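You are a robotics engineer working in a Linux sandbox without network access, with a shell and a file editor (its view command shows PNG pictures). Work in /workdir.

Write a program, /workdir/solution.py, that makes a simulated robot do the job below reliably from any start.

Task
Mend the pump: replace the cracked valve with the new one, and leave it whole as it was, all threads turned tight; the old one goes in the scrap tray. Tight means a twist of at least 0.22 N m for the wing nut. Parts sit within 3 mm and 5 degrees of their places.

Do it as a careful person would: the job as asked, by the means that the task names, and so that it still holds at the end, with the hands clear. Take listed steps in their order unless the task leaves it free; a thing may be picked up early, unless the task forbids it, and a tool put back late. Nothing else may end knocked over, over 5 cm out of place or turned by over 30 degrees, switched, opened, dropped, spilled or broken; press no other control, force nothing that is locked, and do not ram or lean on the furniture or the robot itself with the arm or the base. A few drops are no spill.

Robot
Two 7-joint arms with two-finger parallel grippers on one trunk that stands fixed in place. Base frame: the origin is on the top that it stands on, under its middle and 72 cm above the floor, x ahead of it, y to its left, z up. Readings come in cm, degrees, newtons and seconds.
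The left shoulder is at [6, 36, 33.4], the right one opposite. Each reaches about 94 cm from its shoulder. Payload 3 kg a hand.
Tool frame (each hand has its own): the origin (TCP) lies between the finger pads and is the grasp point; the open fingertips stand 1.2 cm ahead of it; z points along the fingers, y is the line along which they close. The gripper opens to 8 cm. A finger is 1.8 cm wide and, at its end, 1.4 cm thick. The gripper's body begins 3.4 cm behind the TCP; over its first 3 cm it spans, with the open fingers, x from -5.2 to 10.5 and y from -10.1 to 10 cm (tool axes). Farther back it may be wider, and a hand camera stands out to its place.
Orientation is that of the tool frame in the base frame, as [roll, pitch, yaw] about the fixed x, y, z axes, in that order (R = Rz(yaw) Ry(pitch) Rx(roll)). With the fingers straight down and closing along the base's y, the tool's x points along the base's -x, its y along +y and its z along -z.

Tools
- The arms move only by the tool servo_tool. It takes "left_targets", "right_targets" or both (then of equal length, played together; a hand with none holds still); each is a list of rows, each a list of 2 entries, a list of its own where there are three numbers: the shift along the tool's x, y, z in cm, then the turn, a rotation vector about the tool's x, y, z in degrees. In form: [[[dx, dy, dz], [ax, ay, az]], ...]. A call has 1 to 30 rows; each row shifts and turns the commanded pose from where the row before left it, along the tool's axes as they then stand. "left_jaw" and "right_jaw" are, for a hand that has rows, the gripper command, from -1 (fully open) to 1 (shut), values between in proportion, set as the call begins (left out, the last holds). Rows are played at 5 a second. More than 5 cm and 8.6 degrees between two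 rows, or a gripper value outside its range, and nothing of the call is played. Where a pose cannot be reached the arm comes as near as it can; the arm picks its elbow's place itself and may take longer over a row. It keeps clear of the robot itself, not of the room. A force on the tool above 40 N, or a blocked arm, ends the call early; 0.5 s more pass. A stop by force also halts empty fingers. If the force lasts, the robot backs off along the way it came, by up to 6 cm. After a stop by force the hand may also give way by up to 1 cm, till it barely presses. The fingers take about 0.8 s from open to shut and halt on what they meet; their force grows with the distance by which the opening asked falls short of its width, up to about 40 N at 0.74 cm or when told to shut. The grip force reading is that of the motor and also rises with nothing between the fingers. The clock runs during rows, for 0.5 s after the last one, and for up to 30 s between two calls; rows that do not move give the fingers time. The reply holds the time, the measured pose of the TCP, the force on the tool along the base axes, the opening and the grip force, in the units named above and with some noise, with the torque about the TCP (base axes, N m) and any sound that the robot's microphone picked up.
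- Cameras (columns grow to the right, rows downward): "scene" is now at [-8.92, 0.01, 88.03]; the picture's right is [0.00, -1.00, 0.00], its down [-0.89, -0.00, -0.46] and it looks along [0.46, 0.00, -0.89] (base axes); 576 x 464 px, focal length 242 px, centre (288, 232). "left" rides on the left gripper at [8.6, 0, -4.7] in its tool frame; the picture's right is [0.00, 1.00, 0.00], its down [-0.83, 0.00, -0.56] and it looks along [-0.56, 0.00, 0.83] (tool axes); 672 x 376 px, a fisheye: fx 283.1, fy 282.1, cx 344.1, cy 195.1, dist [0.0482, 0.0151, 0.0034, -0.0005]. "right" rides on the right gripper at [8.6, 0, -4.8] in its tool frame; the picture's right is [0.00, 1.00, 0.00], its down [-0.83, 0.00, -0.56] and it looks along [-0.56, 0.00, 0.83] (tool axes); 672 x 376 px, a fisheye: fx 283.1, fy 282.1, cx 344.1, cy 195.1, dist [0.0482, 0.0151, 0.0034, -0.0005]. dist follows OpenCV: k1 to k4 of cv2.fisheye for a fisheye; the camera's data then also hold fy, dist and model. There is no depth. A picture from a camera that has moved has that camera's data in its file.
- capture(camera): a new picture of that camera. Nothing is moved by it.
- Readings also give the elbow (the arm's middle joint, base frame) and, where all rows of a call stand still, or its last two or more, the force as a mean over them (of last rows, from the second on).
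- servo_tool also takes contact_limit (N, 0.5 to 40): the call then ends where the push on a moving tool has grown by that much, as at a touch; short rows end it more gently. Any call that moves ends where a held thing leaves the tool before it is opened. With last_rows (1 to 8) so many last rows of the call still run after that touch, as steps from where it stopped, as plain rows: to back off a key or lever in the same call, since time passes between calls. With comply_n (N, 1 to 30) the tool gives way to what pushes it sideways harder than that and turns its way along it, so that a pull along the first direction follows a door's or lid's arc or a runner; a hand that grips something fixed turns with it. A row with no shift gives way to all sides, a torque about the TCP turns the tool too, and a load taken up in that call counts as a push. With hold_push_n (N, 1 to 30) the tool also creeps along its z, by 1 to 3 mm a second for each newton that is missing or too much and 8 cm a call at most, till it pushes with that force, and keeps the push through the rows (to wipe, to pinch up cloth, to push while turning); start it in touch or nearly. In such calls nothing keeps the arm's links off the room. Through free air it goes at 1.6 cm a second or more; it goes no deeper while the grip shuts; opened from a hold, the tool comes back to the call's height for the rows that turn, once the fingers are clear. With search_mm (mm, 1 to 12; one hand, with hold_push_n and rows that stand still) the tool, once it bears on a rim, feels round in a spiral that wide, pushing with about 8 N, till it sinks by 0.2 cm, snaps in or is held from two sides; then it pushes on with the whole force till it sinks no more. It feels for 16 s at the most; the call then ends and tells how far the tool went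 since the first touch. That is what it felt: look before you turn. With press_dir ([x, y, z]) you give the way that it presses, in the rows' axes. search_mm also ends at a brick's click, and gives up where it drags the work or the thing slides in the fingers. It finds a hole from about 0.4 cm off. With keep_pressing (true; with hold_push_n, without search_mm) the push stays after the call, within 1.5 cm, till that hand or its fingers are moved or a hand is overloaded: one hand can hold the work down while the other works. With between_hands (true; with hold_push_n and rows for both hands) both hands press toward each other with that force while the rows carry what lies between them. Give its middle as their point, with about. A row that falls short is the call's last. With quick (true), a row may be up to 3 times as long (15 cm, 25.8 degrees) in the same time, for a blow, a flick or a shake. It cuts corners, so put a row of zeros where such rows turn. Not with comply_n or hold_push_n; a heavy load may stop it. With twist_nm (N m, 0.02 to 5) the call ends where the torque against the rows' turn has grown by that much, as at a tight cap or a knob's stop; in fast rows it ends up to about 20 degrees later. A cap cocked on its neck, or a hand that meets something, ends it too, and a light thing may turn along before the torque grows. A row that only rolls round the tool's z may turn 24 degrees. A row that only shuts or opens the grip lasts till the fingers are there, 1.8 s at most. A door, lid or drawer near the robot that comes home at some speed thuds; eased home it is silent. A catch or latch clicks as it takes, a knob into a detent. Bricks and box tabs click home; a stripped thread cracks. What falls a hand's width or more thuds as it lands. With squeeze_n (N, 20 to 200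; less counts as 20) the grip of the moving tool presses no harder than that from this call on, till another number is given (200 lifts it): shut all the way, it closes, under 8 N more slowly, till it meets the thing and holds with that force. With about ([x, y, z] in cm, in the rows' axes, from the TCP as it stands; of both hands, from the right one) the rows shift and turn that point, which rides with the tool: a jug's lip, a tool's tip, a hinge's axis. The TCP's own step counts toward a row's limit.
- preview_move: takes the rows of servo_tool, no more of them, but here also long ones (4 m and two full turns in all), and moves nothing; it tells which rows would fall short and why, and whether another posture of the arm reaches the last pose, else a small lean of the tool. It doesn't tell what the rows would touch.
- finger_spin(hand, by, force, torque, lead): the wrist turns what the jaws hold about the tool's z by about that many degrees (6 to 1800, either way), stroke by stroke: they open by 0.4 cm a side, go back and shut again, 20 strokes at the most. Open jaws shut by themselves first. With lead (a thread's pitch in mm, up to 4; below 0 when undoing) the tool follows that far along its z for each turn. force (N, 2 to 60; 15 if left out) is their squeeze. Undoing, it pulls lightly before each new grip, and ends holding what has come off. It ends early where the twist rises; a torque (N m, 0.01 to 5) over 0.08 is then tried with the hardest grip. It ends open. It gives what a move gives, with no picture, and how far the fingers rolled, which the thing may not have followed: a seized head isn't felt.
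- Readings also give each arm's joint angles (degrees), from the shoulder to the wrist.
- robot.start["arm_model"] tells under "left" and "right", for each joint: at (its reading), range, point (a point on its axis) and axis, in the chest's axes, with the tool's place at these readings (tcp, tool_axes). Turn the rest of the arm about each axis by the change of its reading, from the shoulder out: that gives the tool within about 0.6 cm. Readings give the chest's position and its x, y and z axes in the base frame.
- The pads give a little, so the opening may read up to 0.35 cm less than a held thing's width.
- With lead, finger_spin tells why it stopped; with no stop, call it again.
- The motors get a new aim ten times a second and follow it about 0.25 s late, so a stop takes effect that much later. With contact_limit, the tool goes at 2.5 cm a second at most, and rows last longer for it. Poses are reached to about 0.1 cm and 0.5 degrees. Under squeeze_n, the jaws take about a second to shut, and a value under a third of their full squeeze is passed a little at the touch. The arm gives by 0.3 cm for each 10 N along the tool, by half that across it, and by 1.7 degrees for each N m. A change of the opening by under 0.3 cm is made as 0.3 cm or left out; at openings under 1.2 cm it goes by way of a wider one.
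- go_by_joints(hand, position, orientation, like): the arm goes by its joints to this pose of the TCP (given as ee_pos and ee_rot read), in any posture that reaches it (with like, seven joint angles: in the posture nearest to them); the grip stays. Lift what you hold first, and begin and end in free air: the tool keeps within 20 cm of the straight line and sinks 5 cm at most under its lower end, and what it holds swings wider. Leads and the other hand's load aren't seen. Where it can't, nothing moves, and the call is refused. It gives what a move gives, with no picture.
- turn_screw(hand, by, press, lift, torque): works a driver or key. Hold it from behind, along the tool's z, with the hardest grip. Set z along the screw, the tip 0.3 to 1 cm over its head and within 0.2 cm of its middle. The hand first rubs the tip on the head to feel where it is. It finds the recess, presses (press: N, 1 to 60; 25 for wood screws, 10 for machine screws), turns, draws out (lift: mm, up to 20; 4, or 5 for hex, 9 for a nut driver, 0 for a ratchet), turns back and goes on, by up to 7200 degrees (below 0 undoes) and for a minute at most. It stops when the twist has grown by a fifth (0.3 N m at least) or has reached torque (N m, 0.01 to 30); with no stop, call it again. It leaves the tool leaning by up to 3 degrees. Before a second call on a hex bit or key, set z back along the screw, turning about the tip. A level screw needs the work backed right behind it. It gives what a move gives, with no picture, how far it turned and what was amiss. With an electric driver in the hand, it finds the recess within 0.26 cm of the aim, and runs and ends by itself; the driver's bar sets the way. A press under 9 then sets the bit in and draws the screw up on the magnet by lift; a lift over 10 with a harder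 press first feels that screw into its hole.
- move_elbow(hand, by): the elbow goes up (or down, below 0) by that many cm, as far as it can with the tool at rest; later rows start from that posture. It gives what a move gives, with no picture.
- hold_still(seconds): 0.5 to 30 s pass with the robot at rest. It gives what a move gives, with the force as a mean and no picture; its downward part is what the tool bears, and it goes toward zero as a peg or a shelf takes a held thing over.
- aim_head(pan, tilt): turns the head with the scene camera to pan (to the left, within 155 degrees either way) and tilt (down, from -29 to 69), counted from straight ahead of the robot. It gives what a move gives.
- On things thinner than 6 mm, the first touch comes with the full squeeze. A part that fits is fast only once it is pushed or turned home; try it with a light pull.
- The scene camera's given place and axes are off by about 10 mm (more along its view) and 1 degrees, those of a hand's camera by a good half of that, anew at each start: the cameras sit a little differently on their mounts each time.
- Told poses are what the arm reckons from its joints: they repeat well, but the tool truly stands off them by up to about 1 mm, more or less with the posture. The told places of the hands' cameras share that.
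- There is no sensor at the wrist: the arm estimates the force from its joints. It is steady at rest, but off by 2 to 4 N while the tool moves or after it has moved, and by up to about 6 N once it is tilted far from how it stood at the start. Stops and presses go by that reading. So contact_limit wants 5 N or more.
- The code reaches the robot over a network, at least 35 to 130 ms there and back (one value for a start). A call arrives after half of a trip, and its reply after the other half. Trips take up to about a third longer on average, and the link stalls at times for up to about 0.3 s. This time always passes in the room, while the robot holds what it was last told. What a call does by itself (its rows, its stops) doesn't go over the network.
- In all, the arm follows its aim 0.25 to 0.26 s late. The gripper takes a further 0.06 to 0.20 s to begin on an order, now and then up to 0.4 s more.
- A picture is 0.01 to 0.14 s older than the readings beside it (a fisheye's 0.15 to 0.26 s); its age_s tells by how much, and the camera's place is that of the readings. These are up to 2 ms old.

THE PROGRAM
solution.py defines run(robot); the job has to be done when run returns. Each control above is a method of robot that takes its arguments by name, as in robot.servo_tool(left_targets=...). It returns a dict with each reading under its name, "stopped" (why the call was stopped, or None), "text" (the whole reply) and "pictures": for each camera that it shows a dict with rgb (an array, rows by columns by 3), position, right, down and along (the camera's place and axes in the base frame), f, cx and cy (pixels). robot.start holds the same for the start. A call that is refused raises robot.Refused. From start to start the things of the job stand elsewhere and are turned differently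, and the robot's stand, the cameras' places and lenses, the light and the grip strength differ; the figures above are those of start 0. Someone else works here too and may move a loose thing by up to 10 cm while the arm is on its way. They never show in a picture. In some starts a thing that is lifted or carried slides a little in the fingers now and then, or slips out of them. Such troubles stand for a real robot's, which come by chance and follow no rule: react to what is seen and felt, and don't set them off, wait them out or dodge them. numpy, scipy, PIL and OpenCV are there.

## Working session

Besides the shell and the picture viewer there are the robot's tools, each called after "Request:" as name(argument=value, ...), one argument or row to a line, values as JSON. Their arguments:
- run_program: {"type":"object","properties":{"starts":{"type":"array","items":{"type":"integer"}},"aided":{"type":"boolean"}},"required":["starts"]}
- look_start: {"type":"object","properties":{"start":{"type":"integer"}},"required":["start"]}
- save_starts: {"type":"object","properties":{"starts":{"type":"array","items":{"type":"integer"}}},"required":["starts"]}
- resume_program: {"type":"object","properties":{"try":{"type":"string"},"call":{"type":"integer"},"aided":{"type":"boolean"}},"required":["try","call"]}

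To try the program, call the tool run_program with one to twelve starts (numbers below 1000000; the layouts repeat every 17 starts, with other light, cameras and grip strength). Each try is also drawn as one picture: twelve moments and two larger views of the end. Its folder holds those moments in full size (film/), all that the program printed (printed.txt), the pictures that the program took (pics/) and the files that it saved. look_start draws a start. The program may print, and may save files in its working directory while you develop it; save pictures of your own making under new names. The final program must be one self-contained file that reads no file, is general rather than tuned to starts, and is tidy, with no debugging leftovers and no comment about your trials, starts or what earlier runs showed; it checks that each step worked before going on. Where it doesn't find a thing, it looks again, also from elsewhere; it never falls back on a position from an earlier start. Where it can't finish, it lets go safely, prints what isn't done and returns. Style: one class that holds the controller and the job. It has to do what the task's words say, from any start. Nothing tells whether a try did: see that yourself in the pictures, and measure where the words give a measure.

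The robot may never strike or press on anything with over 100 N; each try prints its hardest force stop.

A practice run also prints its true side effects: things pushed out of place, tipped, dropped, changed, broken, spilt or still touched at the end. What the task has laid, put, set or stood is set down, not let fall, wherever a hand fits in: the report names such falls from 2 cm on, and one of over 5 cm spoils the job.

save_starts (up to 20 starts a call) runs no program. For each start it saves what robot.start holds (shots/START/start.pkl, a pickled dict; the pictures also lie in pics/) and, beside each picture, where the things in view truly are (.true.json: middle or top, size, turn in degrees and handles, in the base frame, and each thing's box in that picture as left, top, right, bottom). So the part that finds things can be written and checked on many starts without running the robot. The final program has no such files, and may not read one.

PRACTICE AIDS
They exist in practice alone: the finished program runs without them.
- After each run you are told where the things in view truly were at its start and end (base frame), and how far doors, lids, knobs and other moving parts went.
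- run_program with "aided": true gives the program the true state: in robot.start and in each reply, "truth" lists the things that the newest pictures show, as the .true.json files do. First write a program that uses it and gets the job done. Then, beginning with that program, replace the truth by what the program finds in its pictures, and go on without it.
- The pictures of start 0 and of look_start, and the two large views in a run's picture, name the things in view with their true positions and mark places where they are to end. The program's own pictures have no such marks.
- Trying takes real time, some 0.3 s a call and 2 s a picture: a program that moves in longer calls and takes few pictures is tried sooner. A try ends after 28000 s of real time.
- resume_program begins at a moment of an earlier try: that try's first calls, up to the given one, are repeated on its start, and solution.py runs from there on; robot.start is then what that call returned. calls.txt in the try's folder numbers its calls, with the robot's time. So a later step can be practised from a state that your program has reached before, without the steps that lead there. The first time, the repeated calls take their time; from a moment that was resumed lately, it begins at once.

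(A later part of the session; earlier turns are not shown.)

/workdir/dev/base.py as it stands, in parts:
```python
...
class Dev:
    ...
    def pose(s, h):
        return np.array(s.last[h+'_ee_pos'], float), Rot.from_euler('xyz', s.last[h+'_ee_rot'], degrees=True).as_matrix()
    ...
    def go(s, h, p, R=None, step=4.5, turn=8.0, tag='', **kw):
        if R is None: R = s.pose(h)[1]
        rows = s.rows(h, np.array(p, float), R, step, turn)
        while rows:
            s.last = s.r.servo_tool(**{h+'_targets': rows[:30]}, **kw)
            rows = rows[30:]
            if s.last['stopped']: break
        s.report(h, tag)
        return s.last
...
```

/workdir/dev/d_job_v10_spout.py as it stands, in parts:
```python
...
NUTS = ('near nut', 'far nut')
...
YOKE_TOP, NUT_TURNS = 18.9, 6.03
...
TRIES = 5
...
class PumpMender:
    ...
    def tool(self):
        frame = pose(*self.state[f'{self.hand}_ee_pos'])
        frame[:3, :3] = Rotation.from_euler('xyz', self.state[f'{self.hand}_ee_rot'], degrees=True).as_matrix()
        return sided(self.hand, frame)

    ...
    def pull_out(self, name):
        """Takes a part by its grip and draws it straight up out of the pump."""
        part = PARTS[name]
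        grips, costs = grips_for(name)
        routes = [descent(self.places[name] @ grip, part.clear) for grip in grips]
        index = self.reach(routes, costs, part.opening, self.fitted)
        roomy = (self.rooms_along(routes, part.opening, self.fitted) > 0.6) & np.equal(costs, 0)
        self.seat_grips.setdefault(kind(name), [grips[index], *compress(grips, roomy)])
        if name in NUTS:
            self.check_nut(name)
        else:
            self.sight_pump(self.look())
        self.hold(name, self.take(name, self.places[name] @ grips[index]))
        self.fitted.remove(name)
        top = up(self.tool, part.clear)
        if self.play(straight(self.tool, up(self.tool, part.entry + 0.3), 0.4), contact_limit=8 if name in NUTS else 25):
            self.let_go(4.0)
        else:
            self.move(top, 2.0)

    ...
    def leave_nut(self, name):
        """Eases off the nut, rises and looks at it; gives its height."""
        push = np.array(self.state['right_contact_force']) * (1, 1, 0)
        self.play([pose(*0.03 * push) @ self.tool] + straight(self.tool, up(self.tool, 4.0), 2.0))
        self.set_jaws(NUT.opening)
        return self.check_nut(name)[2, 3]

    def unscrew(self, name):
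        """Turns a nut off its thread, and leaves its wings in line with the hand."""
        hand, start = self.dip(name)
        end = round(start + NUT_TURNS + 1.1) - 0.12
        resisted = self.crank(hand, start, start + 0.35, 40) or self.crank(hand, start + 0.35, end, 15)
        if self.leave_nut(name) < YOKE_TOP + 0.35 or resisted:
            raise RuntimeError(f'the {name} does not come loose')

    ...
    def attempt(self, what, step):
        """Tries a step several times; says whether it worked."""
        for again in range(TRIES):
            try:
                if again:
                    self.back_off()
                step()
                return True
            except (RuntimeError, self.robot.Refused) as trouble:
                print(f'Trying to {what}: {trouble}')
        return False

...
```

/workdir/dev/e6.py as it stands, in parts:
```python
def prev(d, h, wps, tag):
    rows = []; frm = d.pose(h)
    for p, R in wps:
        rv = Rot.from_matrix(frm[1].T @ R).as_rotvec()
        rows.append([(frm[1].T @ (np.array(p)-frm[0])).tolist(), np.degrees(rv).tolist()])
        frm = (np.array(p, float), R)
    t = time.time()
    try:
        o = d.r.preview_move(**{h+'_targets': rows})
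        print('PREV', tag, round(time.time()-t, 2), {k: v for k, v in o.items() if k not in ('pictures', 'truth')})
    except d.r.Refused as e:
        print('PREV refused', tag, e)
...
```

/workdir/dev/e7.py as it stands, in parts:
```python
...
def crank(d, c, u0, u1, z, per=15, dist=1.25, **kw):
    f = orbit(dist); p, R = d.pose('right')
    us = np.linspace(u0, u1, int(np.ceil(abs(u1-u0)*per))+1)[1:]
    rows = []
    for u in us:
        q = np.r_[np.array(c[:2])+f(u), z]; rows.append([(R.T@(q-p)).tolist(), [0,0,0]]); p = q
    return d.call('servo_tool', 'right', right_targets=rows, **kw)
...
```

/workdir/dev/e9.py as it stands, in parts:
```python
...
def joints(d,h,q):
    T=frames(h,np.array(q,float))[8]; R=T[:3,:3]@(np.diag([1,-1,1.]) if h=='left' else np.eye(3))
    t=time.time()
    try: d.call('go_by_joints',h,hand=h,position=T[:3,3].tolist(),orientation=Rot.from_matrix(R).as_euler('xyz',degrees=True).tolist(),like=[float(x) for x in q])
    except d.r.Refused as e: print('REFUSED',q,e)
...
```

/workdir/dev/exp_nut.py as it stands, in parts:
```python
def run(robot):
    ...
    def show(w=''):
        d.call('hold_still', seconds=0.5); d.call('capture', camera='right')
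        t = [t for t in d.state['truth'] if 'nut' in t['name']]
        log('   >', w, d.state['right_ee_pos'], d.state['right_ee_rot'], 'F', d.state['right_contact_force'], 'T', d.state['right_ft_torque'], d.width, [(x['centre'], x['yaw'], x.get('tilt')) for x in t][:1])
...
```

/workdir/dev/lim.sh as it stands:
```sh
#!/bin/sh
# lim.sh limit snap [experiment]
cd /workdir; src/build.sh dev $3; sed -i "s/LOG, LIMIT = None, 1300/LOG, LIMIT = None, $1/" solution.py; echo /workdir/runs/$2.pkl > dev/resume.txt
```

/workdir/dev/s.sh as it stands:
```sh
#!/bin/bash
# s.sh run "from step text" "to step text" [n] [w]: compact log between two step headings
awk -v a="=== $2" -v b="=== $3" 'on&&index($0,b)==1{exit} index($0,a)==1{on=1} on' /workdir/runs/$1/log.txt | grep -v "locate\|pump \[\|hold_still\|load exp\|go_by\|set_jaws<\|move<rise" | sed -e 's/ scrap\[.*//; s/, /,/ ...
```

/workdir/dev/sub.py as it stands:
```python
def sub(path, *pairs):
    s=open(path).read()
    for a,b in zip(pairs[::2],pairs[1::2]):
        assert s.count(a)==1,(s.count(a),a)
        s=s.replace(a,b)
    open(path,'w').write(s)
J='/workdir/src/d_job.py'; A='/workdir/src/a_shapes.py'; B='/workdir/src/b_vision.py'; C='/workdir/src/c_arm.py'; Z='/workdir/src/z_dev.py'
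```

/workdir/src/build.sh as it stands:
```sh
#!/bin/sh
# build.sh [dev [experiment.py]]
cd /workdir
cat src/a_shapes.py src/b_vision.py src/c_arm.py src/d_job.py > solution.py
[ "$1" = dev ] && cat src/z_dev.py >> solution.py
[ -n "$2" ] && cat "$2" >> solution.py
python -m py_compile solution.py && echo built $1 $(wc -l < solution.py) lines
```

View /workdir/runs/042_start172/film.png

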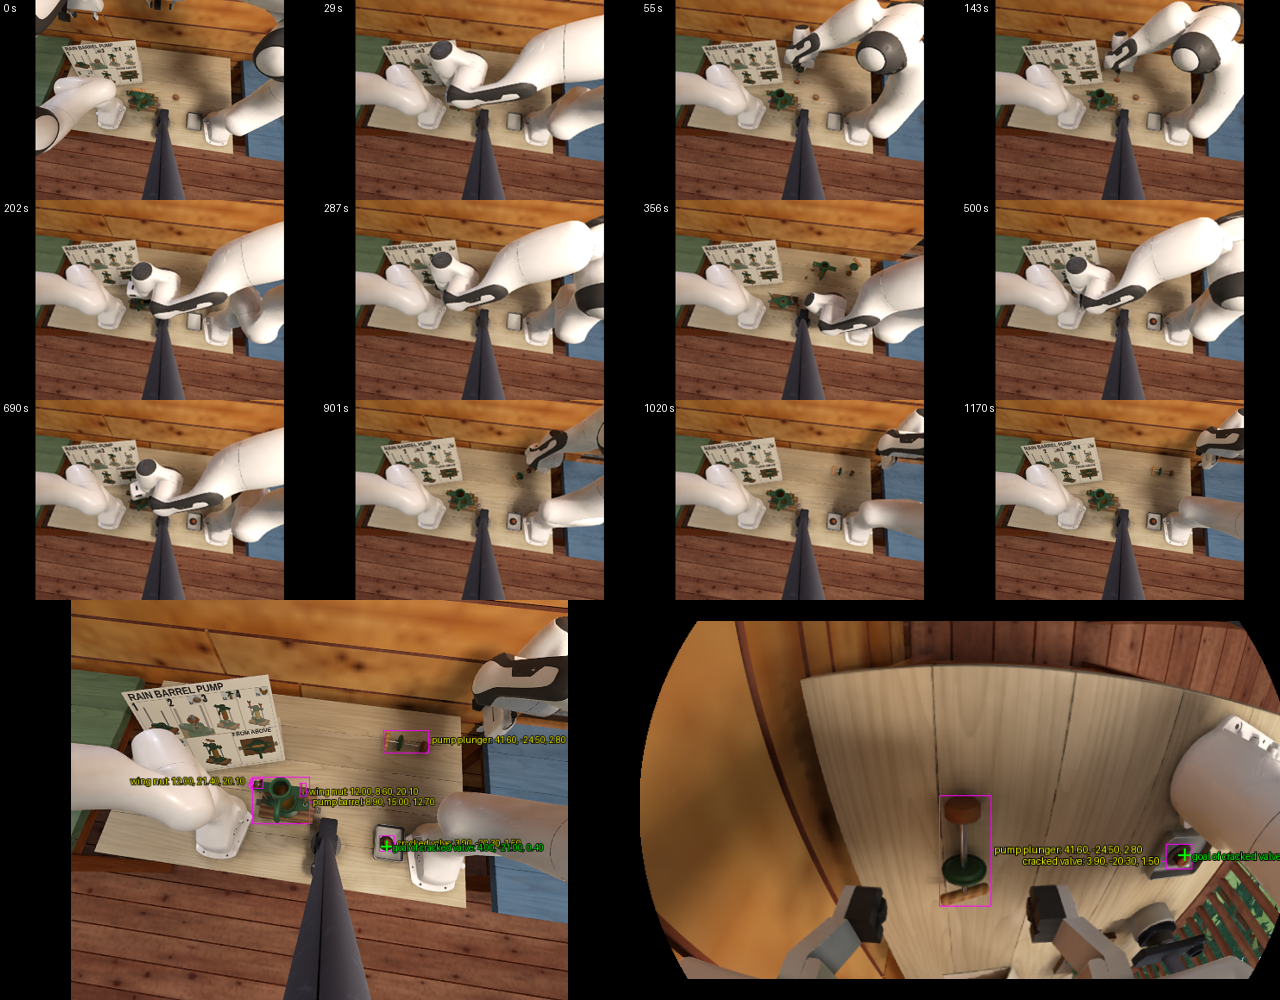

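```bash
cd /workdir && ls runs/043_start172 | grep snap; grep "^===" runs/043_start172/log.txt; awk 'NR>=395 && NR<=441' runs/042_start172/calls.txt | tr '\n' ';'; echo;  awk 'NR>=1 && NR<=90' runs/042_start172/calls.txt | sed 's/servo_tool/S/; s/preview_move/P/; s/hold_still/H/; s/capture/C/; s/go_by_joints/J/; s/ s / /' | tr '\n' ';'; cat dev/exp_nut.py
```

```text
snap_0.pkl
snap_126.pkl
snap_147.pkl
snap_170.pkl
snap_18.pkl
snap_218.pkl
snap_248.pkl
snap_261.pkl
snap_317.pkl
snap_337.pkl
snap_371.pkl
snap_39.pkl
snap_393.pkl
snap_407.pkl
snap_421.pkl
snap_437.pkl
snap_452.pkl
snap_488.pkl
snap_81.pkl
=== find the things (snap_0) t=0.0 cpu=1
=== take out the plunger (snap_18) t=21.5 cpu=7
=== take out the near nut (snap_39) t=54.5 cpu=10
=== take out the far nut (snap_81) t=122.0 cpu=14
=== take out the barrel (snap_126) t=191.9 cpu=18
=== scrap the old valve (snap_147) t=221.9 cpu=22
=== put in the new valve (snap_170) t=255.4 cpu=25
=== put in the barrel (snap_218) t=340.5 cpu=47
=== put in the far nut (snap_248) t=380.6 cpu=54
=== put in the far nut (snap_261) t=396.9 cpu=56
=== run the far nut down (snap_317) t=476.1 cpu=75
=== put in the near nut (snap_337) t=537.5 cpu=76
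=== run the near nut down (snap_371) t=571.7 cpu=79
=== tighten the near nut (snap_393) t=631.6 cpu=80
=== tighten the far nut (snap_407) t=646.6 cpu=81
=== tighten the near nut (snap_421) t=660.8 cpu=82
=== put in the plunger (snap_437) t=677.5 cpu=83
=== put in the plunger (snap_452) t=696.8 cpu=85
=== clear the hand (snap_488) t=740.9 cpu=93
395 670.4 s servo_tool;396 671.6 s servo_tool;397 672.8 s servo_tool;398 674.0 s servo_tool;399 675.1 s servo_tool;400 676.1 s servo_tool;401 677.3 s servo_tool;402 678.4 s hold_still;403 678.4 s capture;404 679.3 s preview_move;405 683.6 s servo_tool;406 683.8 s preview_move;407 684.8 s hold_still;408 684.9 s capture;409 686.0 s servo_tool;410 687.7 s servo_tool;411 688.9 s servo_tool;412 690.1 s servo_tool;413 691.3 s servo_tool;414 692.7 s servo_tool;415 693.6 s servo_tool;416 694.7 s hold_still;417 694.8 s capture;418 695.5 s preview_move;419 701.5 s servo_tool;420 701.6 s preview_move;421 702.7 s hold_still;422 702.8 s capture;423 704.1 s servo_tool;424 705.1 s servo_tool;425 706.9 s servo_tool;426 708.6 s servo_tool;427 709.6 s servo_tool;428 710.4 s preview_move;429 712.7 s servo_tool;430 713.5 s servo_tool;431 714.6 s hold_still;432 714.7 s capture;433 718.7 s preview_move;434 720.9 s servo_tool;435 721.0 s preview_move;436 722.1 s hold_still;437 722.2 s capture;438 723.8 s servo_tool;439 725.5 s servo_tool;440 726.9 s servo_tool;441 727.9 s servo_tool;
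1 0.2 C;2 2.4 J;3 5.5 J;4 5.8 P;5 9.2 S;6 9.3 P;7 10.4 H;8 10.5 C;9 11.6 P;10 15.2 S;11 15.3 P;12 16.3 H;13 16.4 C;14 17.5 P;15 19.9 S;16 20.0 P;17 21.1 H;18 21.2 C;19 24.1 P;20 26.5 S;21 26.6 P;22 27.7 H;23 27.8 C;24 29.5 S;25 31.3 S;26 32.5 S;27 38.3 S;28 39.2 S;29 40.5 P;30 42.4 S;31 43.6 S;32 44.6 J;33 45.8 H;34 45.8 C;35 49.6 P;36 54.0 S;37 54.1 P;38 55.1 H;39 55.2 C;40 62.2 P;41 64.2 S;42 64.3 P;43 65.4 H;44 65.5 C;45 93.7 P;46 97.3 S;47 97.4 P;48 98.6 H;49 98.7 C;50 126.1 P;51 131.3 S;52 131.4 P;53 132.5 H;54 132.6 C;55 135.4 S;56 136.4 S;57 138.2 S;58 139.6 S;59 140.6 S;60 143.0 P;61 147.9 S;62 149.1 J;63 150.2 J;64 150.3 P;65 151.4 H;66 151.5 C;67 154.2 S;68 155.7 S;69 157.6 S;70 158.8 S;71 159.8 H;72 159.9 C;73 164.6 P;74 170.2 S;75 170.3 P;76 171.4 H;77 171.5 C;78 172.9 S;79 173.9 S;80 176.1 S;81 179.7 S;82 182.8 S;83 186.0 S;84 189.2 S;85 192.4 S;86 195.6 S;87 198.8 S;88 202.0 S;89 205.1 S;90 206.3 S;def run(robot):
    d = Dev(robot); name = 'far nut'
    def show(w=''):
        d.call('hold_still', seconds=0.5); d.call('capture', camera='right')
        t = [t for t in d.state['truth'] if 'nut' in t['name']]
        log('   >', w, d.state['right_ee_pos'], d.state['right_ee_rot'], 'F', d.state['right_contact_force'], 'T', d.state['right_ft_torque'], d.width, [(x['centre'], x['yaw'], x.get('tilt')) for x in t][:1])
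    d.check_nut(name); show('start')
    grip = min((d.places[name] @ g for g in grips_for(name)[0]), key=lambda g: apart(g, d.tool)[1])
    d.take(name, grip); show('taken')
    base = d.tool
    for h in (0.15, 0.3, 0.45, 0.6, 0.8, 1.2):
        d.play([up(base, h)], contact_limit=20); show(f'up {h}')
```

```bash
cd /workdir && python - <<'E'
exec(open('dev/sub.py').read())
sub(J,
"""contact_limit=8 if name in NUTS else 25):""", """contact_limit=15 if name in NUTS else 25):""",
"""        resisted = self.crank(hand, start, start + 0.35, 40) or self.crank(hand, start + 0.35, end, 15)
        if self.leave_nut(name) < YOKE_TOP + 0.35 or resisted:
""", """        if not self.crank(hand, start, start + 0.35, 40):
            self.crank(hand, start + 0.35, end, 15)
        if self.leave_nut(name) < YOKE_TOP + 0.35:
""",
"""        for again in range(TRIES):
            try:""", """        for again in range(3 * TRIES):
            try:""")
E
cat > dev/exp_plu.py <<'E'
class Dev(Dev):
    def __init__(s, robot):
        super().__init__(robot)
        s.places.pop('plunger', None); s.held = None
        s.released['plunger'] = pose(*s.tool[:2, 3], 0); s.upset.add('plunger'); s.slipped.add('plunger'); s.trail = [s.tool]; s.robot.n = 526
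E
dev/lim.sh 1250 043_start172/snap_437 dev/exp_plu.py
```

```text
built dev 1705 lines
```

Request:
resume_program(
  try="runs/042_start172",
  call=526,
  aided=true,
)

```text
start 172: the program ran to its end; ended at 1270 s after 214 calls; force stops 0; side effects: none; picture: runs/046_start172/film.png
truly, at the start (base frame, cm): new valve middle [19.5, -6.9, 1.1], turned -126.0 degrees; pump barrel middle [8.9, 15.0, 12.6], turned -90.0 degrees; pump plunger middle [12.0, 15.0, 17.9], turned -90.0 degrees; wing nut middle [12.0, 21.4, 20.1], turned -90.0 degrees; wing nut middle [12.0, 8.6, 20.1], turned -90.0 degrees; scrap top [4.0, -21.0, 0.4], turned 0.0 degrees; leaflet middle [31.5, 41.5, 13.3], turned -75.0 degrees
truly, at the end (base frame, cm): new valve middle [11.9, 15.1, 6.1], turned -90.0 degrees; pump barrel middle [8.9, 15.0, 12.7], turned -90.0 degrees; pump plunger middle [40.7, -23.5, 2.8], turned -162.0 degrees; wing nut middle [12.0, 21.4, 20.1], turned 136.0 degrees; wing nut middle [12.0, 8.6, 20.1], turned -160.0 degrees; cracked valve middle [3.9, -20.3, 1.5], turned -145.0 degrees; scrap top [4.0, -21.0, 0.4], turned 0.0 degrees; scrap tray middle [4.0, -21.0, 1.1], turned 0.0 degrees
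Trying to put in the plunger: the plunger does not stay where it is put
CRASH KeyError('out of time')
```

```bash
cd /workdir; K=plu dev/s.sh 046_start172 "put in the plunger" "clear" 110 190
```

```text
=== put in the plunger (snap_526) t=854.8 cpu=1
 view_528 plunger[39.3,-24.5,2.8]/40/85
 sight plunger NONE upset
 reach NONE of 9 best room -0.5
#530 867.5 outlooks 30 {jaw1.0} p[43.35,-21.97,21.99] r[179.9,-0.1,95.1] F[-0.1,-0.4,-2.0] Tz0.18 w0.0 
 reach [ 43.32 -21.94 22. ] yaw 275 lean [-0. 0.] room 2.1 of 9
 view_533 plunger[39.3,-24.5,2.8]/40/85
 sight plunger [ 44.58 -30.48 1.83] yaw -139 tilt 83 upset
#535 903.0 pick 30 {jaw-0.5} p[44.11,-29.85,8.19] r[179.9,0.0,-48.9] F[-0.6,1.5,0.5] Tz0.35 w6.02 
 reach [ 44.09 -29.92 2.32] yaw 131 lean [-0. 0.] room 1.0 of 32
 view_538 plunger[39.3,-24.5,2.8]/40/85
 sight plunger [ 44.47 -30.36 1.93] yaw -148 tilt 85 upset
#539 907.0 move<take<pick 2 p[43.94,-29.77,5.3] r[179.8,0.0,-49.0] F[-0.1,1.3,2.0] Tz0.33 w6.02 
#540 908.8 take<pick<bring 3 {lim12} p[44.01,-29.81,2.5] r[-179.7,-0.2,-49.0] F[-1.2,-0.5,1.4] Tz0.32 w6.02 
#541 910.3 take<pick<bring 1 {jaw1.0} p[44.0,-29.81,2.5] r[-179.7,-0.3,-49.0] F[-0.5,-0.2,0.8] Tz0.25 w4.13 
#544 914.8 reach 9 p[42.07,-43.59,6.68] r[180.0,-0.1,-89.8] F[-0.5,1.9,-2.6] Tz0.37 w4.13 
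 reach [ 42.01 -43.59 2.69] yaw 90 lean [0.27 0.41] room 3.4 of 648
 view_547 plunger[42.0,-36.5,6.9]/-1/85
 load moved in hand by [-0. 0.01 -0.03 -0.02 -0.13 -0.21]
#548 918.6 set_down<put_aside<insert 3 {lim15} p[42.02,-43.6,3.65] r[-179.5,-0.6,-90.6] F[-0.2,1.4,-0.1] Tz0.3 w4.13 
#549 920.2 set_down<put_aside<insert 5 {lim6} p[42.09,-43.67,2.62] r[-179.6,-0.4,-90.0] F[-0.1,0.5,-0.5] Tz0.45 w4.13 
#551 922.3 move<let_go<set_down 3 p[42.01,-43.53,8.63] r[-179.9,-0.5,-90.1] F[0.3,2.4,-1.6] Tz0.15 w5.93 
 view_553 plunger[41.7,-36.6,2.8]/-1/85
 sight plunger [ 41.82 -44.37 1.96] yaw -170 tilt 85 upset
#555 928.6 pick 4 {jaw-0.5} p[41.85,-43.65,8.41] r[-180.0,0.0,-89.0] F[0.0,0.6,1.5] Tz0.29 w5.93 
 reach [ 41.81 -43.62 2.42] yaw 91 lean [0. 0.] room 1.1 of 32
 view_558 plunger[41.7,-36.6,2.8]/-1/85
 sight plunger [ 41.84 -44.4 1.98] yaw 172 tilt 85 upset
#559 932.7 move<take<pick 2 p[41.86,-43.64,5.44] r[-180.0,0.0,-89.1] F[-0.1,0.9,0.5] Tz0.31 w5.93 
#560 934.5 take<pick<bring 3 {lim12} p[41.8,-43.62,2.45] r[-180.0,0.0,-89.0] F[-0.7,1.4,1.2] Tz0.58 w5.93 
#561 936.2 take<pick<bring 1 {jaw1.0} p[41.79,-43.62,2.46] r[-180.0,0.0,-89.0] F[-0.8,2.2,2.5] Tz0.61 w4.15 
#564 943.4 reach 9 p[37.16,-41.76,6.54] r[-179.9,0.0,-130.0] F[0.6,0.3,-1.2] Tz0.32 w4.15 
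 reach [ 37.16 -41.79 2.6 ] yaw 50 lean [0.08 0.09] room 4.0 of 648
 view_567 plunger[41.7,-36.4,6.9]/-42/85
 load moved in hand by [-0. 0.02 0. 0.01 0.02 0.29]
#568 947.1 set_down<put_aside<insert 3 {lim15} p[37.1,-41.81,3.61] r[-179.9,0.0,-129.9] F[0.5,1.9,-0.9] Tz0.36 w4.15 
#569 948.6 set_down<put_aside<insert 5 {lim6} p[37.18,-41.76,2.57] r[-179.9,0.0,-129.9] F[-0.1,1.0,-0.6] Tz0.4 w4.15 
#571 951.2 move<let_go<set_down 3 p[37.22,-41.81,8.59] r[-179.9,0.0,-129.4] F[-1.1,0.9,-2.1] Tz0.34 w5.93 
 view_573 plunger[42.2,-36.9,2.8]/-42/85
 sight plunger [ 37.07 -42.7 1.94] yaw 139 tilt 85 upset
#575 957.4 pick 4 {jaw-0.5} p[37.52,-42.16,8.4] r[-179.9,0.1,-131.1] F[-0.7,1.5,0.2] Tz0.22 w5.93 
 reach [ 37.56 -42.14 2.4 ] yaw 49 lean [0. 0.] room 1.1 of 32
 view_580 plunger[42.2,-36.9,2.8]/-42/85
 sight plunger [ 37.1 -42.66 1.94] yaw 139 tilt 85 upset
#581 964.2 move<take<pick 2 p[37.63,-42.09,5.4] r[-179.9,0.0,-131.1] F[0.2,1.0,1.8] Tz0.26 w5.93 
#582 966.0 take<pick<bring 3 {lim12} p[37.55,-42.09,2.44] r[-179.9,0.0,-131.1] F[-1.1,0.6,0.1] Tz0.31 w5.93 
#583 967.6 take<pick<bring 1 {jaw1.0} p[37.54,-42.09,2.45] r[-179.9,0.0,-131.0] F[-1.2,0.4,0.3] Tz0.31 w4.15 
#586 972.4 reach 9 p[41.98,-43.62,6.63] r[176.8,0.4,-89.9] F[-1.4,1.6,-1.6] Tz0.32 w4.15 
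 reach [ 42. -43.6 2.63] yaw 90 lean [-3.31 -0.02] room 2.6 of 972
 view_589 plunger[42.1,-36.5,6.6]/-1/89
 load moved in hand by [-0. 0.01 -0.06 -0.01 -0.36 0.27]
#590 976.2 set_down<put_aside<insert 4 {lim15} p[42.01,-43.59,3.55] r[176.7,-0.3,-89.3] F[-0.5,1.0,-1.5] Tz0.2 w4.15 
#591 977.8 set_down<put_aside<insert 5 {lim6} p[42.05,-43.65,2.58] r[176.8,0.2,-89.4] F[0.0,0.1,2.6] Tz0.25 w4.15 
#593 980.1 move<let_go<set_down 3 p[42.33,-43.57,8.5] r[176.8,-0.3,-88.9] F[-0.9,0.5,-1.9] Tz0.28 w5.93 
 view_595 plunger[41.5,-36.6,2.8]/0/85
 sight plunger [ 41.63 -44.37 1.95] yaw 173 tilt 85 upset
#597 986.7 pick 4 {jaw-0.5} p[41.67,-43.65,8.48] r[180.0,0.0,-88.9] F[0.7,1.0,-1.3] Tz0.37 w5.93 
 reach [ 41.61 -43.62 2.42] yaw 92 lean [-0. -0.] room 1.1 of 32
 view_600 plunger[41.5,-36.6,2.8]/0/85
 sight plunger [ 41.66 -44.38 1.94] yaw 173 tilt 85 upset
#601 990.7 move<take<pick 2 p[41.56,-43.63,5.3] r[179.9,0.0,-88.4] F[0.0,0.5,0.1] Tz0.3 w5.93 
#602 992.5 take<pick<bring 3 {lim12} p[41.67,-43.64,2.43] r[179.9,0.0,-87.9] F[0.3,0.6,0.2] Tz0.21 w5.93 
#603 994.1 take<pick<bring 1 {jaw1.0} p[41.67,-43.64,2.41] r[179.9,0.1,-87.9] F[0.0,0.6,0.4] Tz0.21 w4.13 
#606 1001.2 reach 9 p[37.16,-41.79,6.57] r[-179.7,0.2,-129.5] F[1.2,-0.2,-1.2] Tz0.38 w4.13 
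 reach [ 37.13 -41.81 2.59] yaw 50 lean [ 0.42 -0.01] room 4.0 of 648
 view_609 plunger[41.7,-36.4,6.9]/-41/85
 load moved in hand by [-0. 0.07 -0.04 -0.28 0.22 -0.14]
#610 1005.0 set_down<put_aside<insert 3 {lim15} p[37.17,-41.9,3.57] r[-179.3,0.2,-130.0] F[0.3,0.6,-1.4] Tz0.3 w4.13 
#611 1006.5 set_down<put_aside<insert 5 {lim6} p[37.21,-41.82,2.56] r[-179.3,0.2,-130.0] F[0.0,0.9,-0.7] Tz0.51 w4.13 
#613 1008.9 move<let_go<set_down 4 p[37.1,-41.73,8.51] r[-179.3,0.2,-129.5] F[-0.2,0.5,-1.8] Tz0.21 w5.93 
 view_615 plunger[41.8,-36.5,2.8]/-41/85
 sight plunger [ 36.62 -42.48 1.97] yaw 132 tilt 85 upset
#617 1014.8 pick 4 {jaw-0.5} p[37.12,-41.95,8.45] r[179.9,0.2,-130.1] F[-0.3,1.4,-1.0] Tz0.49 w5.93 
 reach [ 37.1 -41.91 2.43] yaw 50 lean [ 0. -0.] room 1.1 of 32
 view_620 plunger[41.8,-36.5,2.8]/-41/85
 sight plunger [ 36.69 -42.43 1.93] yaw 132 tilt 85 upset
#621 1018.7 move<take<pick 2 p[37.1,-41.88,5.44] r[-179.7,-0.2,-130.0] F[-0.6,1.5,1.2] Tz0.36 w5.93 
#622 1020.5 take<pick<bring 4 {lim12} p[37.21,-41.86,2.37] r[179.9,0.2,-130.1] F[1.0,1.8,1.5] Tz0.38 w5.93 
#623 1022.2 take<pick<bring 1 {jaw1.0} p[37.19,-41.81,2.37] r[179.9,0.1,-130.0] F[0.0,1.1,1.2] Tz0.44 w4.13 
#626 1026.6 reach 9 p[42.06,-43.57,6.59] r[-179.8,0.4,-90.2] F[-2.4,2.1,-1.6] Tz0.15 w4.13 
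 reach [ 42.01 -43.53 2.56] yaw 90 lean [-0.02 -0.28] room 3.4 of 648
 view_629 plunger[42.2,-36.6,7.0]/-2/85
 load moved in hand by [-0. 0.01 -0. -0.15 -0.31 0.4 ]
#630 1030.3 set_down<put_aside<insert 4 {lim15} p[41.99,-43.53,3.55] r[-179.8,0.0,-89.2] F[-0.2,1.7,-0.2] Tz0.31 w4.13 
#631 1031.9 set_down<put_aside<insert 5 {lim6} p[42.02,-43.5,2.5] r[-179.8,-0.2,-89.7] F[-1.5,1.0,-0.1] Tz0.37 w4.13 
#633 1034.0 move<let_go<set_down 3 p[42.02,-43.45,8.55] r[-179.8,-0.2,-89.7] F[-0.5,1.4,-2.3] Tz0.34 w5.93 
!!! RuntimeError('the plunger does not stay where it is put') ['bring:1540']
#634 1034.8 back_off<<module><_run_code 1 p[42.04,-43.45,8.52] r[-179.8,-0.2,-89.7] F[-0.6,1.2,-2.3] Tz0.34 w5.93 
=== put in the plunger (snap_634) t=1034.8 cpu=71
 view_636 plunger[42.1,-36.5,2.8]/-1/85
 sight plunger [ 42.02 -44.42 2. ] yaw 177 tilt 85 upset
#638 1041.1 pick 4 {jaw-0.5} p[41.97,-43.69,8.52] r[-179.9,0.3,-90.2] F[-0.4,2.4,-1.1] Tz0.36 w5.93 
 reach [ 42.02 -43.67 2.47] yaw 90 lean [0. 0.] room 1.1 of 32
 view_641 plunger[42.1,-36.5,2.8]/-1/85
 sight plunger [ 42. -44.4 1.97] yaw 171 tilt 85 upset
#642 1045.2 move<take<pick 2 p[42.02,-43.7,5.33] r[179.8,-0.2,-89.7] F[-0.4,1.7,0.4] Tz0.4 w5.93 
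#643 1047.0 take<pick<bring 3 {lim12} p[41.97,-43.62,2.46] r[179.7,-0.2,-90.2] F[1.1,2.0,0.6] Tz0.25 w5.93 
#644 1048.7 take<pick<bring 1 {jaw1.0} p[41.92,-43.64,2.41] r[-179.9,0.1,-90.1] F[-0.2,2.1,1.2] Tz0.36 w4.13 
#647 1053.9 reach 4 p[42.03,-43.48,6.58] r[179.3,0.4,-90.0] F[0.1,1.3,-3.0] Tz0.33 w4.13 
 reach [ 42.02 -43.57 2.56] yaw 90 lean [-0.83 -0.17] room 3.2 of 648
 view_650 plunger[42.1,-36.4,6.9]/-2/85
 load moved in hand by [-0. 0.01 0.05 -0.18 -0.15 0.42]
#651 1057.6 set_down<put_aside<insert 3 {lim15} p[42.09,-43.64,3.6] r[179.1,0.0,-89.5] F[-0.3,1.7,-0.7] Tz0.37 w4.13 
#652 1059.2 set_down<put_aside<insert 5 {lim6} p[41.99,-43.51,2.58] r[179.5,-0.1,-89.5] F[0.5,0.7,-0.5] Tz0.43 w4.13 
#654 1061.9 move<let_go<set_down 4 p[42.04,-43.52,8.53] r[179.5,-0.1,-89.5] F[-0.4,0.8,-1.1] Tz0.26 w5.93 
 view_656 plunger[41.9,-36.5,2.8]/-1/85
 sight plunger [ 41.91 -44.35 1.95] yaw 172 tilt 85 upset
#658 1068.1 pick 4 {jaw-0.5} p[41.96,-43.61,8.43] r[-180.0,-0.1,-90.0] F[-0.3,1.8,0.1] Tz0.3 w5.93 
 reach [ 41.91 -43.6 2.41] yaw 90 lean [-0. 0.] room 1.1 of 32
 view_661 plunger[41.9,-36.5,2.8]/-1/85
```

```bash
cd /workdir && K=plu dev/s.sh 046_start172 "put in the plunger (snap_634" "clear" 200 170 | grep -v "set_down\|take<\|load moved" | tail -48; ls runs/046_start172 | head -50 | tr '\n' ' '
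```

```text
#723 1189.7 pick 28 {jaw-0.5} p[37.86,-15.07,8.32] r[-180.0,-15.0,-70.3] F[0.1,1.4,0.4] Tz0.38 w5.93 
 reach [ 38.36 -16.52 2.48] yaw 110 lean [-0. 15.] room 1.1 of 32
 view_726 plunger[40.7,-23.5,2.8]/-162/85
 sight plunger NONE upset
 sight plunger NONE upset
#728 1199.4 outlooks 8 {jaw-0.48} p[40.85,-23.36,21.99] r[179.8,0.0,-70.3] F[-0.2,2.8,0.1] Tz0.38 w5.93 
 reach [ 40.83 -23.45 22. ] yaw 110 lean [0. 0.] room 4.0 of 9
 view_731 plunger[40.7,-23.5,2.8]/-162/85
 sight plunger NONE upset
#733 1234.3 outlooks 19 {jaw-0.48} p[43.3,-9.77,21.97] r[179.9,-0.1,49.7] F[0.5,0.1,-0.2] Tz0.23 w5.93 
 reach [43.33 -9.82 22. ] yaw 230 lean [ 0. -0.] room 3.9 of 9
 view_738 plunger[40.7,-23.5,2.8]/-162/85
 sight plunger [ 38.14 -15.85 2.04] yaw 11 tilt 85 upset
#740 1270.4 pick 20 {jaw-0.5} p[37.83,-15.04,8.28] r[-179.9,-15.0,-70.6] F[0.3,1.0,0.7] Tz0.44 w5.93 
!!! KeyError('out of time') ['bring:1537','pick:1235','approach:1680','approach:862','in_reach:816','f:1616']
Traceback (most recent call last):
 File "solution.py",line 1696,in run
 try: d.run()
 ~~~~~^^
 File "solution.py",line 1592,in run
 while steps and self.attempt(*steps[0]):
 ~~~~~~~~~~~~^^^^^^^^^^^
 File "solution.py",line 1574,in attempt
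 step()
 ~~~~^^
 File "solution.py",line 1658,in go
 try: step()
 ~~~~^^
 File "solution.py",line 1537,in bring
 self.pick(name)
 ~~~~~~~~~^^^^^^
 File "solution.py",line 1235,in pick
 index = self.approach(routes,costs,LOOSE[kind(name)].opening,[name,'table'])
 File "solution.py",line 1680,in approach
 t = time.process_time(); i = super().approach(routes,costs,opening,touching)
 ~~~~~~~~~~~~~~~~^^^^^^^^^^^^^^^^^^^^^^^^^^^^^^^^^^
 File "solution.py",line 862,in approach
 if room_from_here(routes[index]) >= LEAST_ROOM and self.in_reach(routes[index]):
 ~~~~~~~~~~~~~^^^^^^^^^^^^^^^
 File "solution.py",line 816,in in_reach
 return 'fall short' not in self.robot.preview_move(**{f'{self.hand}_targets': self.rows(some)})['text']
 ~~~~~~~~~~~~~~~~~~~~~~~^^^^^^^^^^^^^^^^^^^^^^^^^^^^^^^^^^^^^^^^^^^^^
 File "solution.py",line 1616,in f
 if DEV.state['t'] > LIMIT: raise KeyError('out of time')
 ^^^^^^^^^^^^^^^^^^^^^^^^^^^^^
KeyError: 'out of time'

END 1270.4 MB 210
calls.txt film film.png log.txt pics printed.txt snap_526.pkl snap_634.pkl solution.py view_528.pkl view_533.pkl view_538.pkl view_547.pkl view_553.pkl view_558.pkl view_567.pkl view_573.pkl view_580.pkl view_589.pkl view_595.pkl view_600.pkl view_609.pkl view_615.pkl view_620.pkl view_629.pkl view_636.pkl view_641.pkl view_650.pkl view_656.pkl view_661.pkl view_670.pkl view_676.pkl view_681.pkl view_690.pkl view_696.pkl view_701.pkl view_706.pkl view_715.pkl view_721.pkl view_726.pkl view_731.pkl view_738.pkl 
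```

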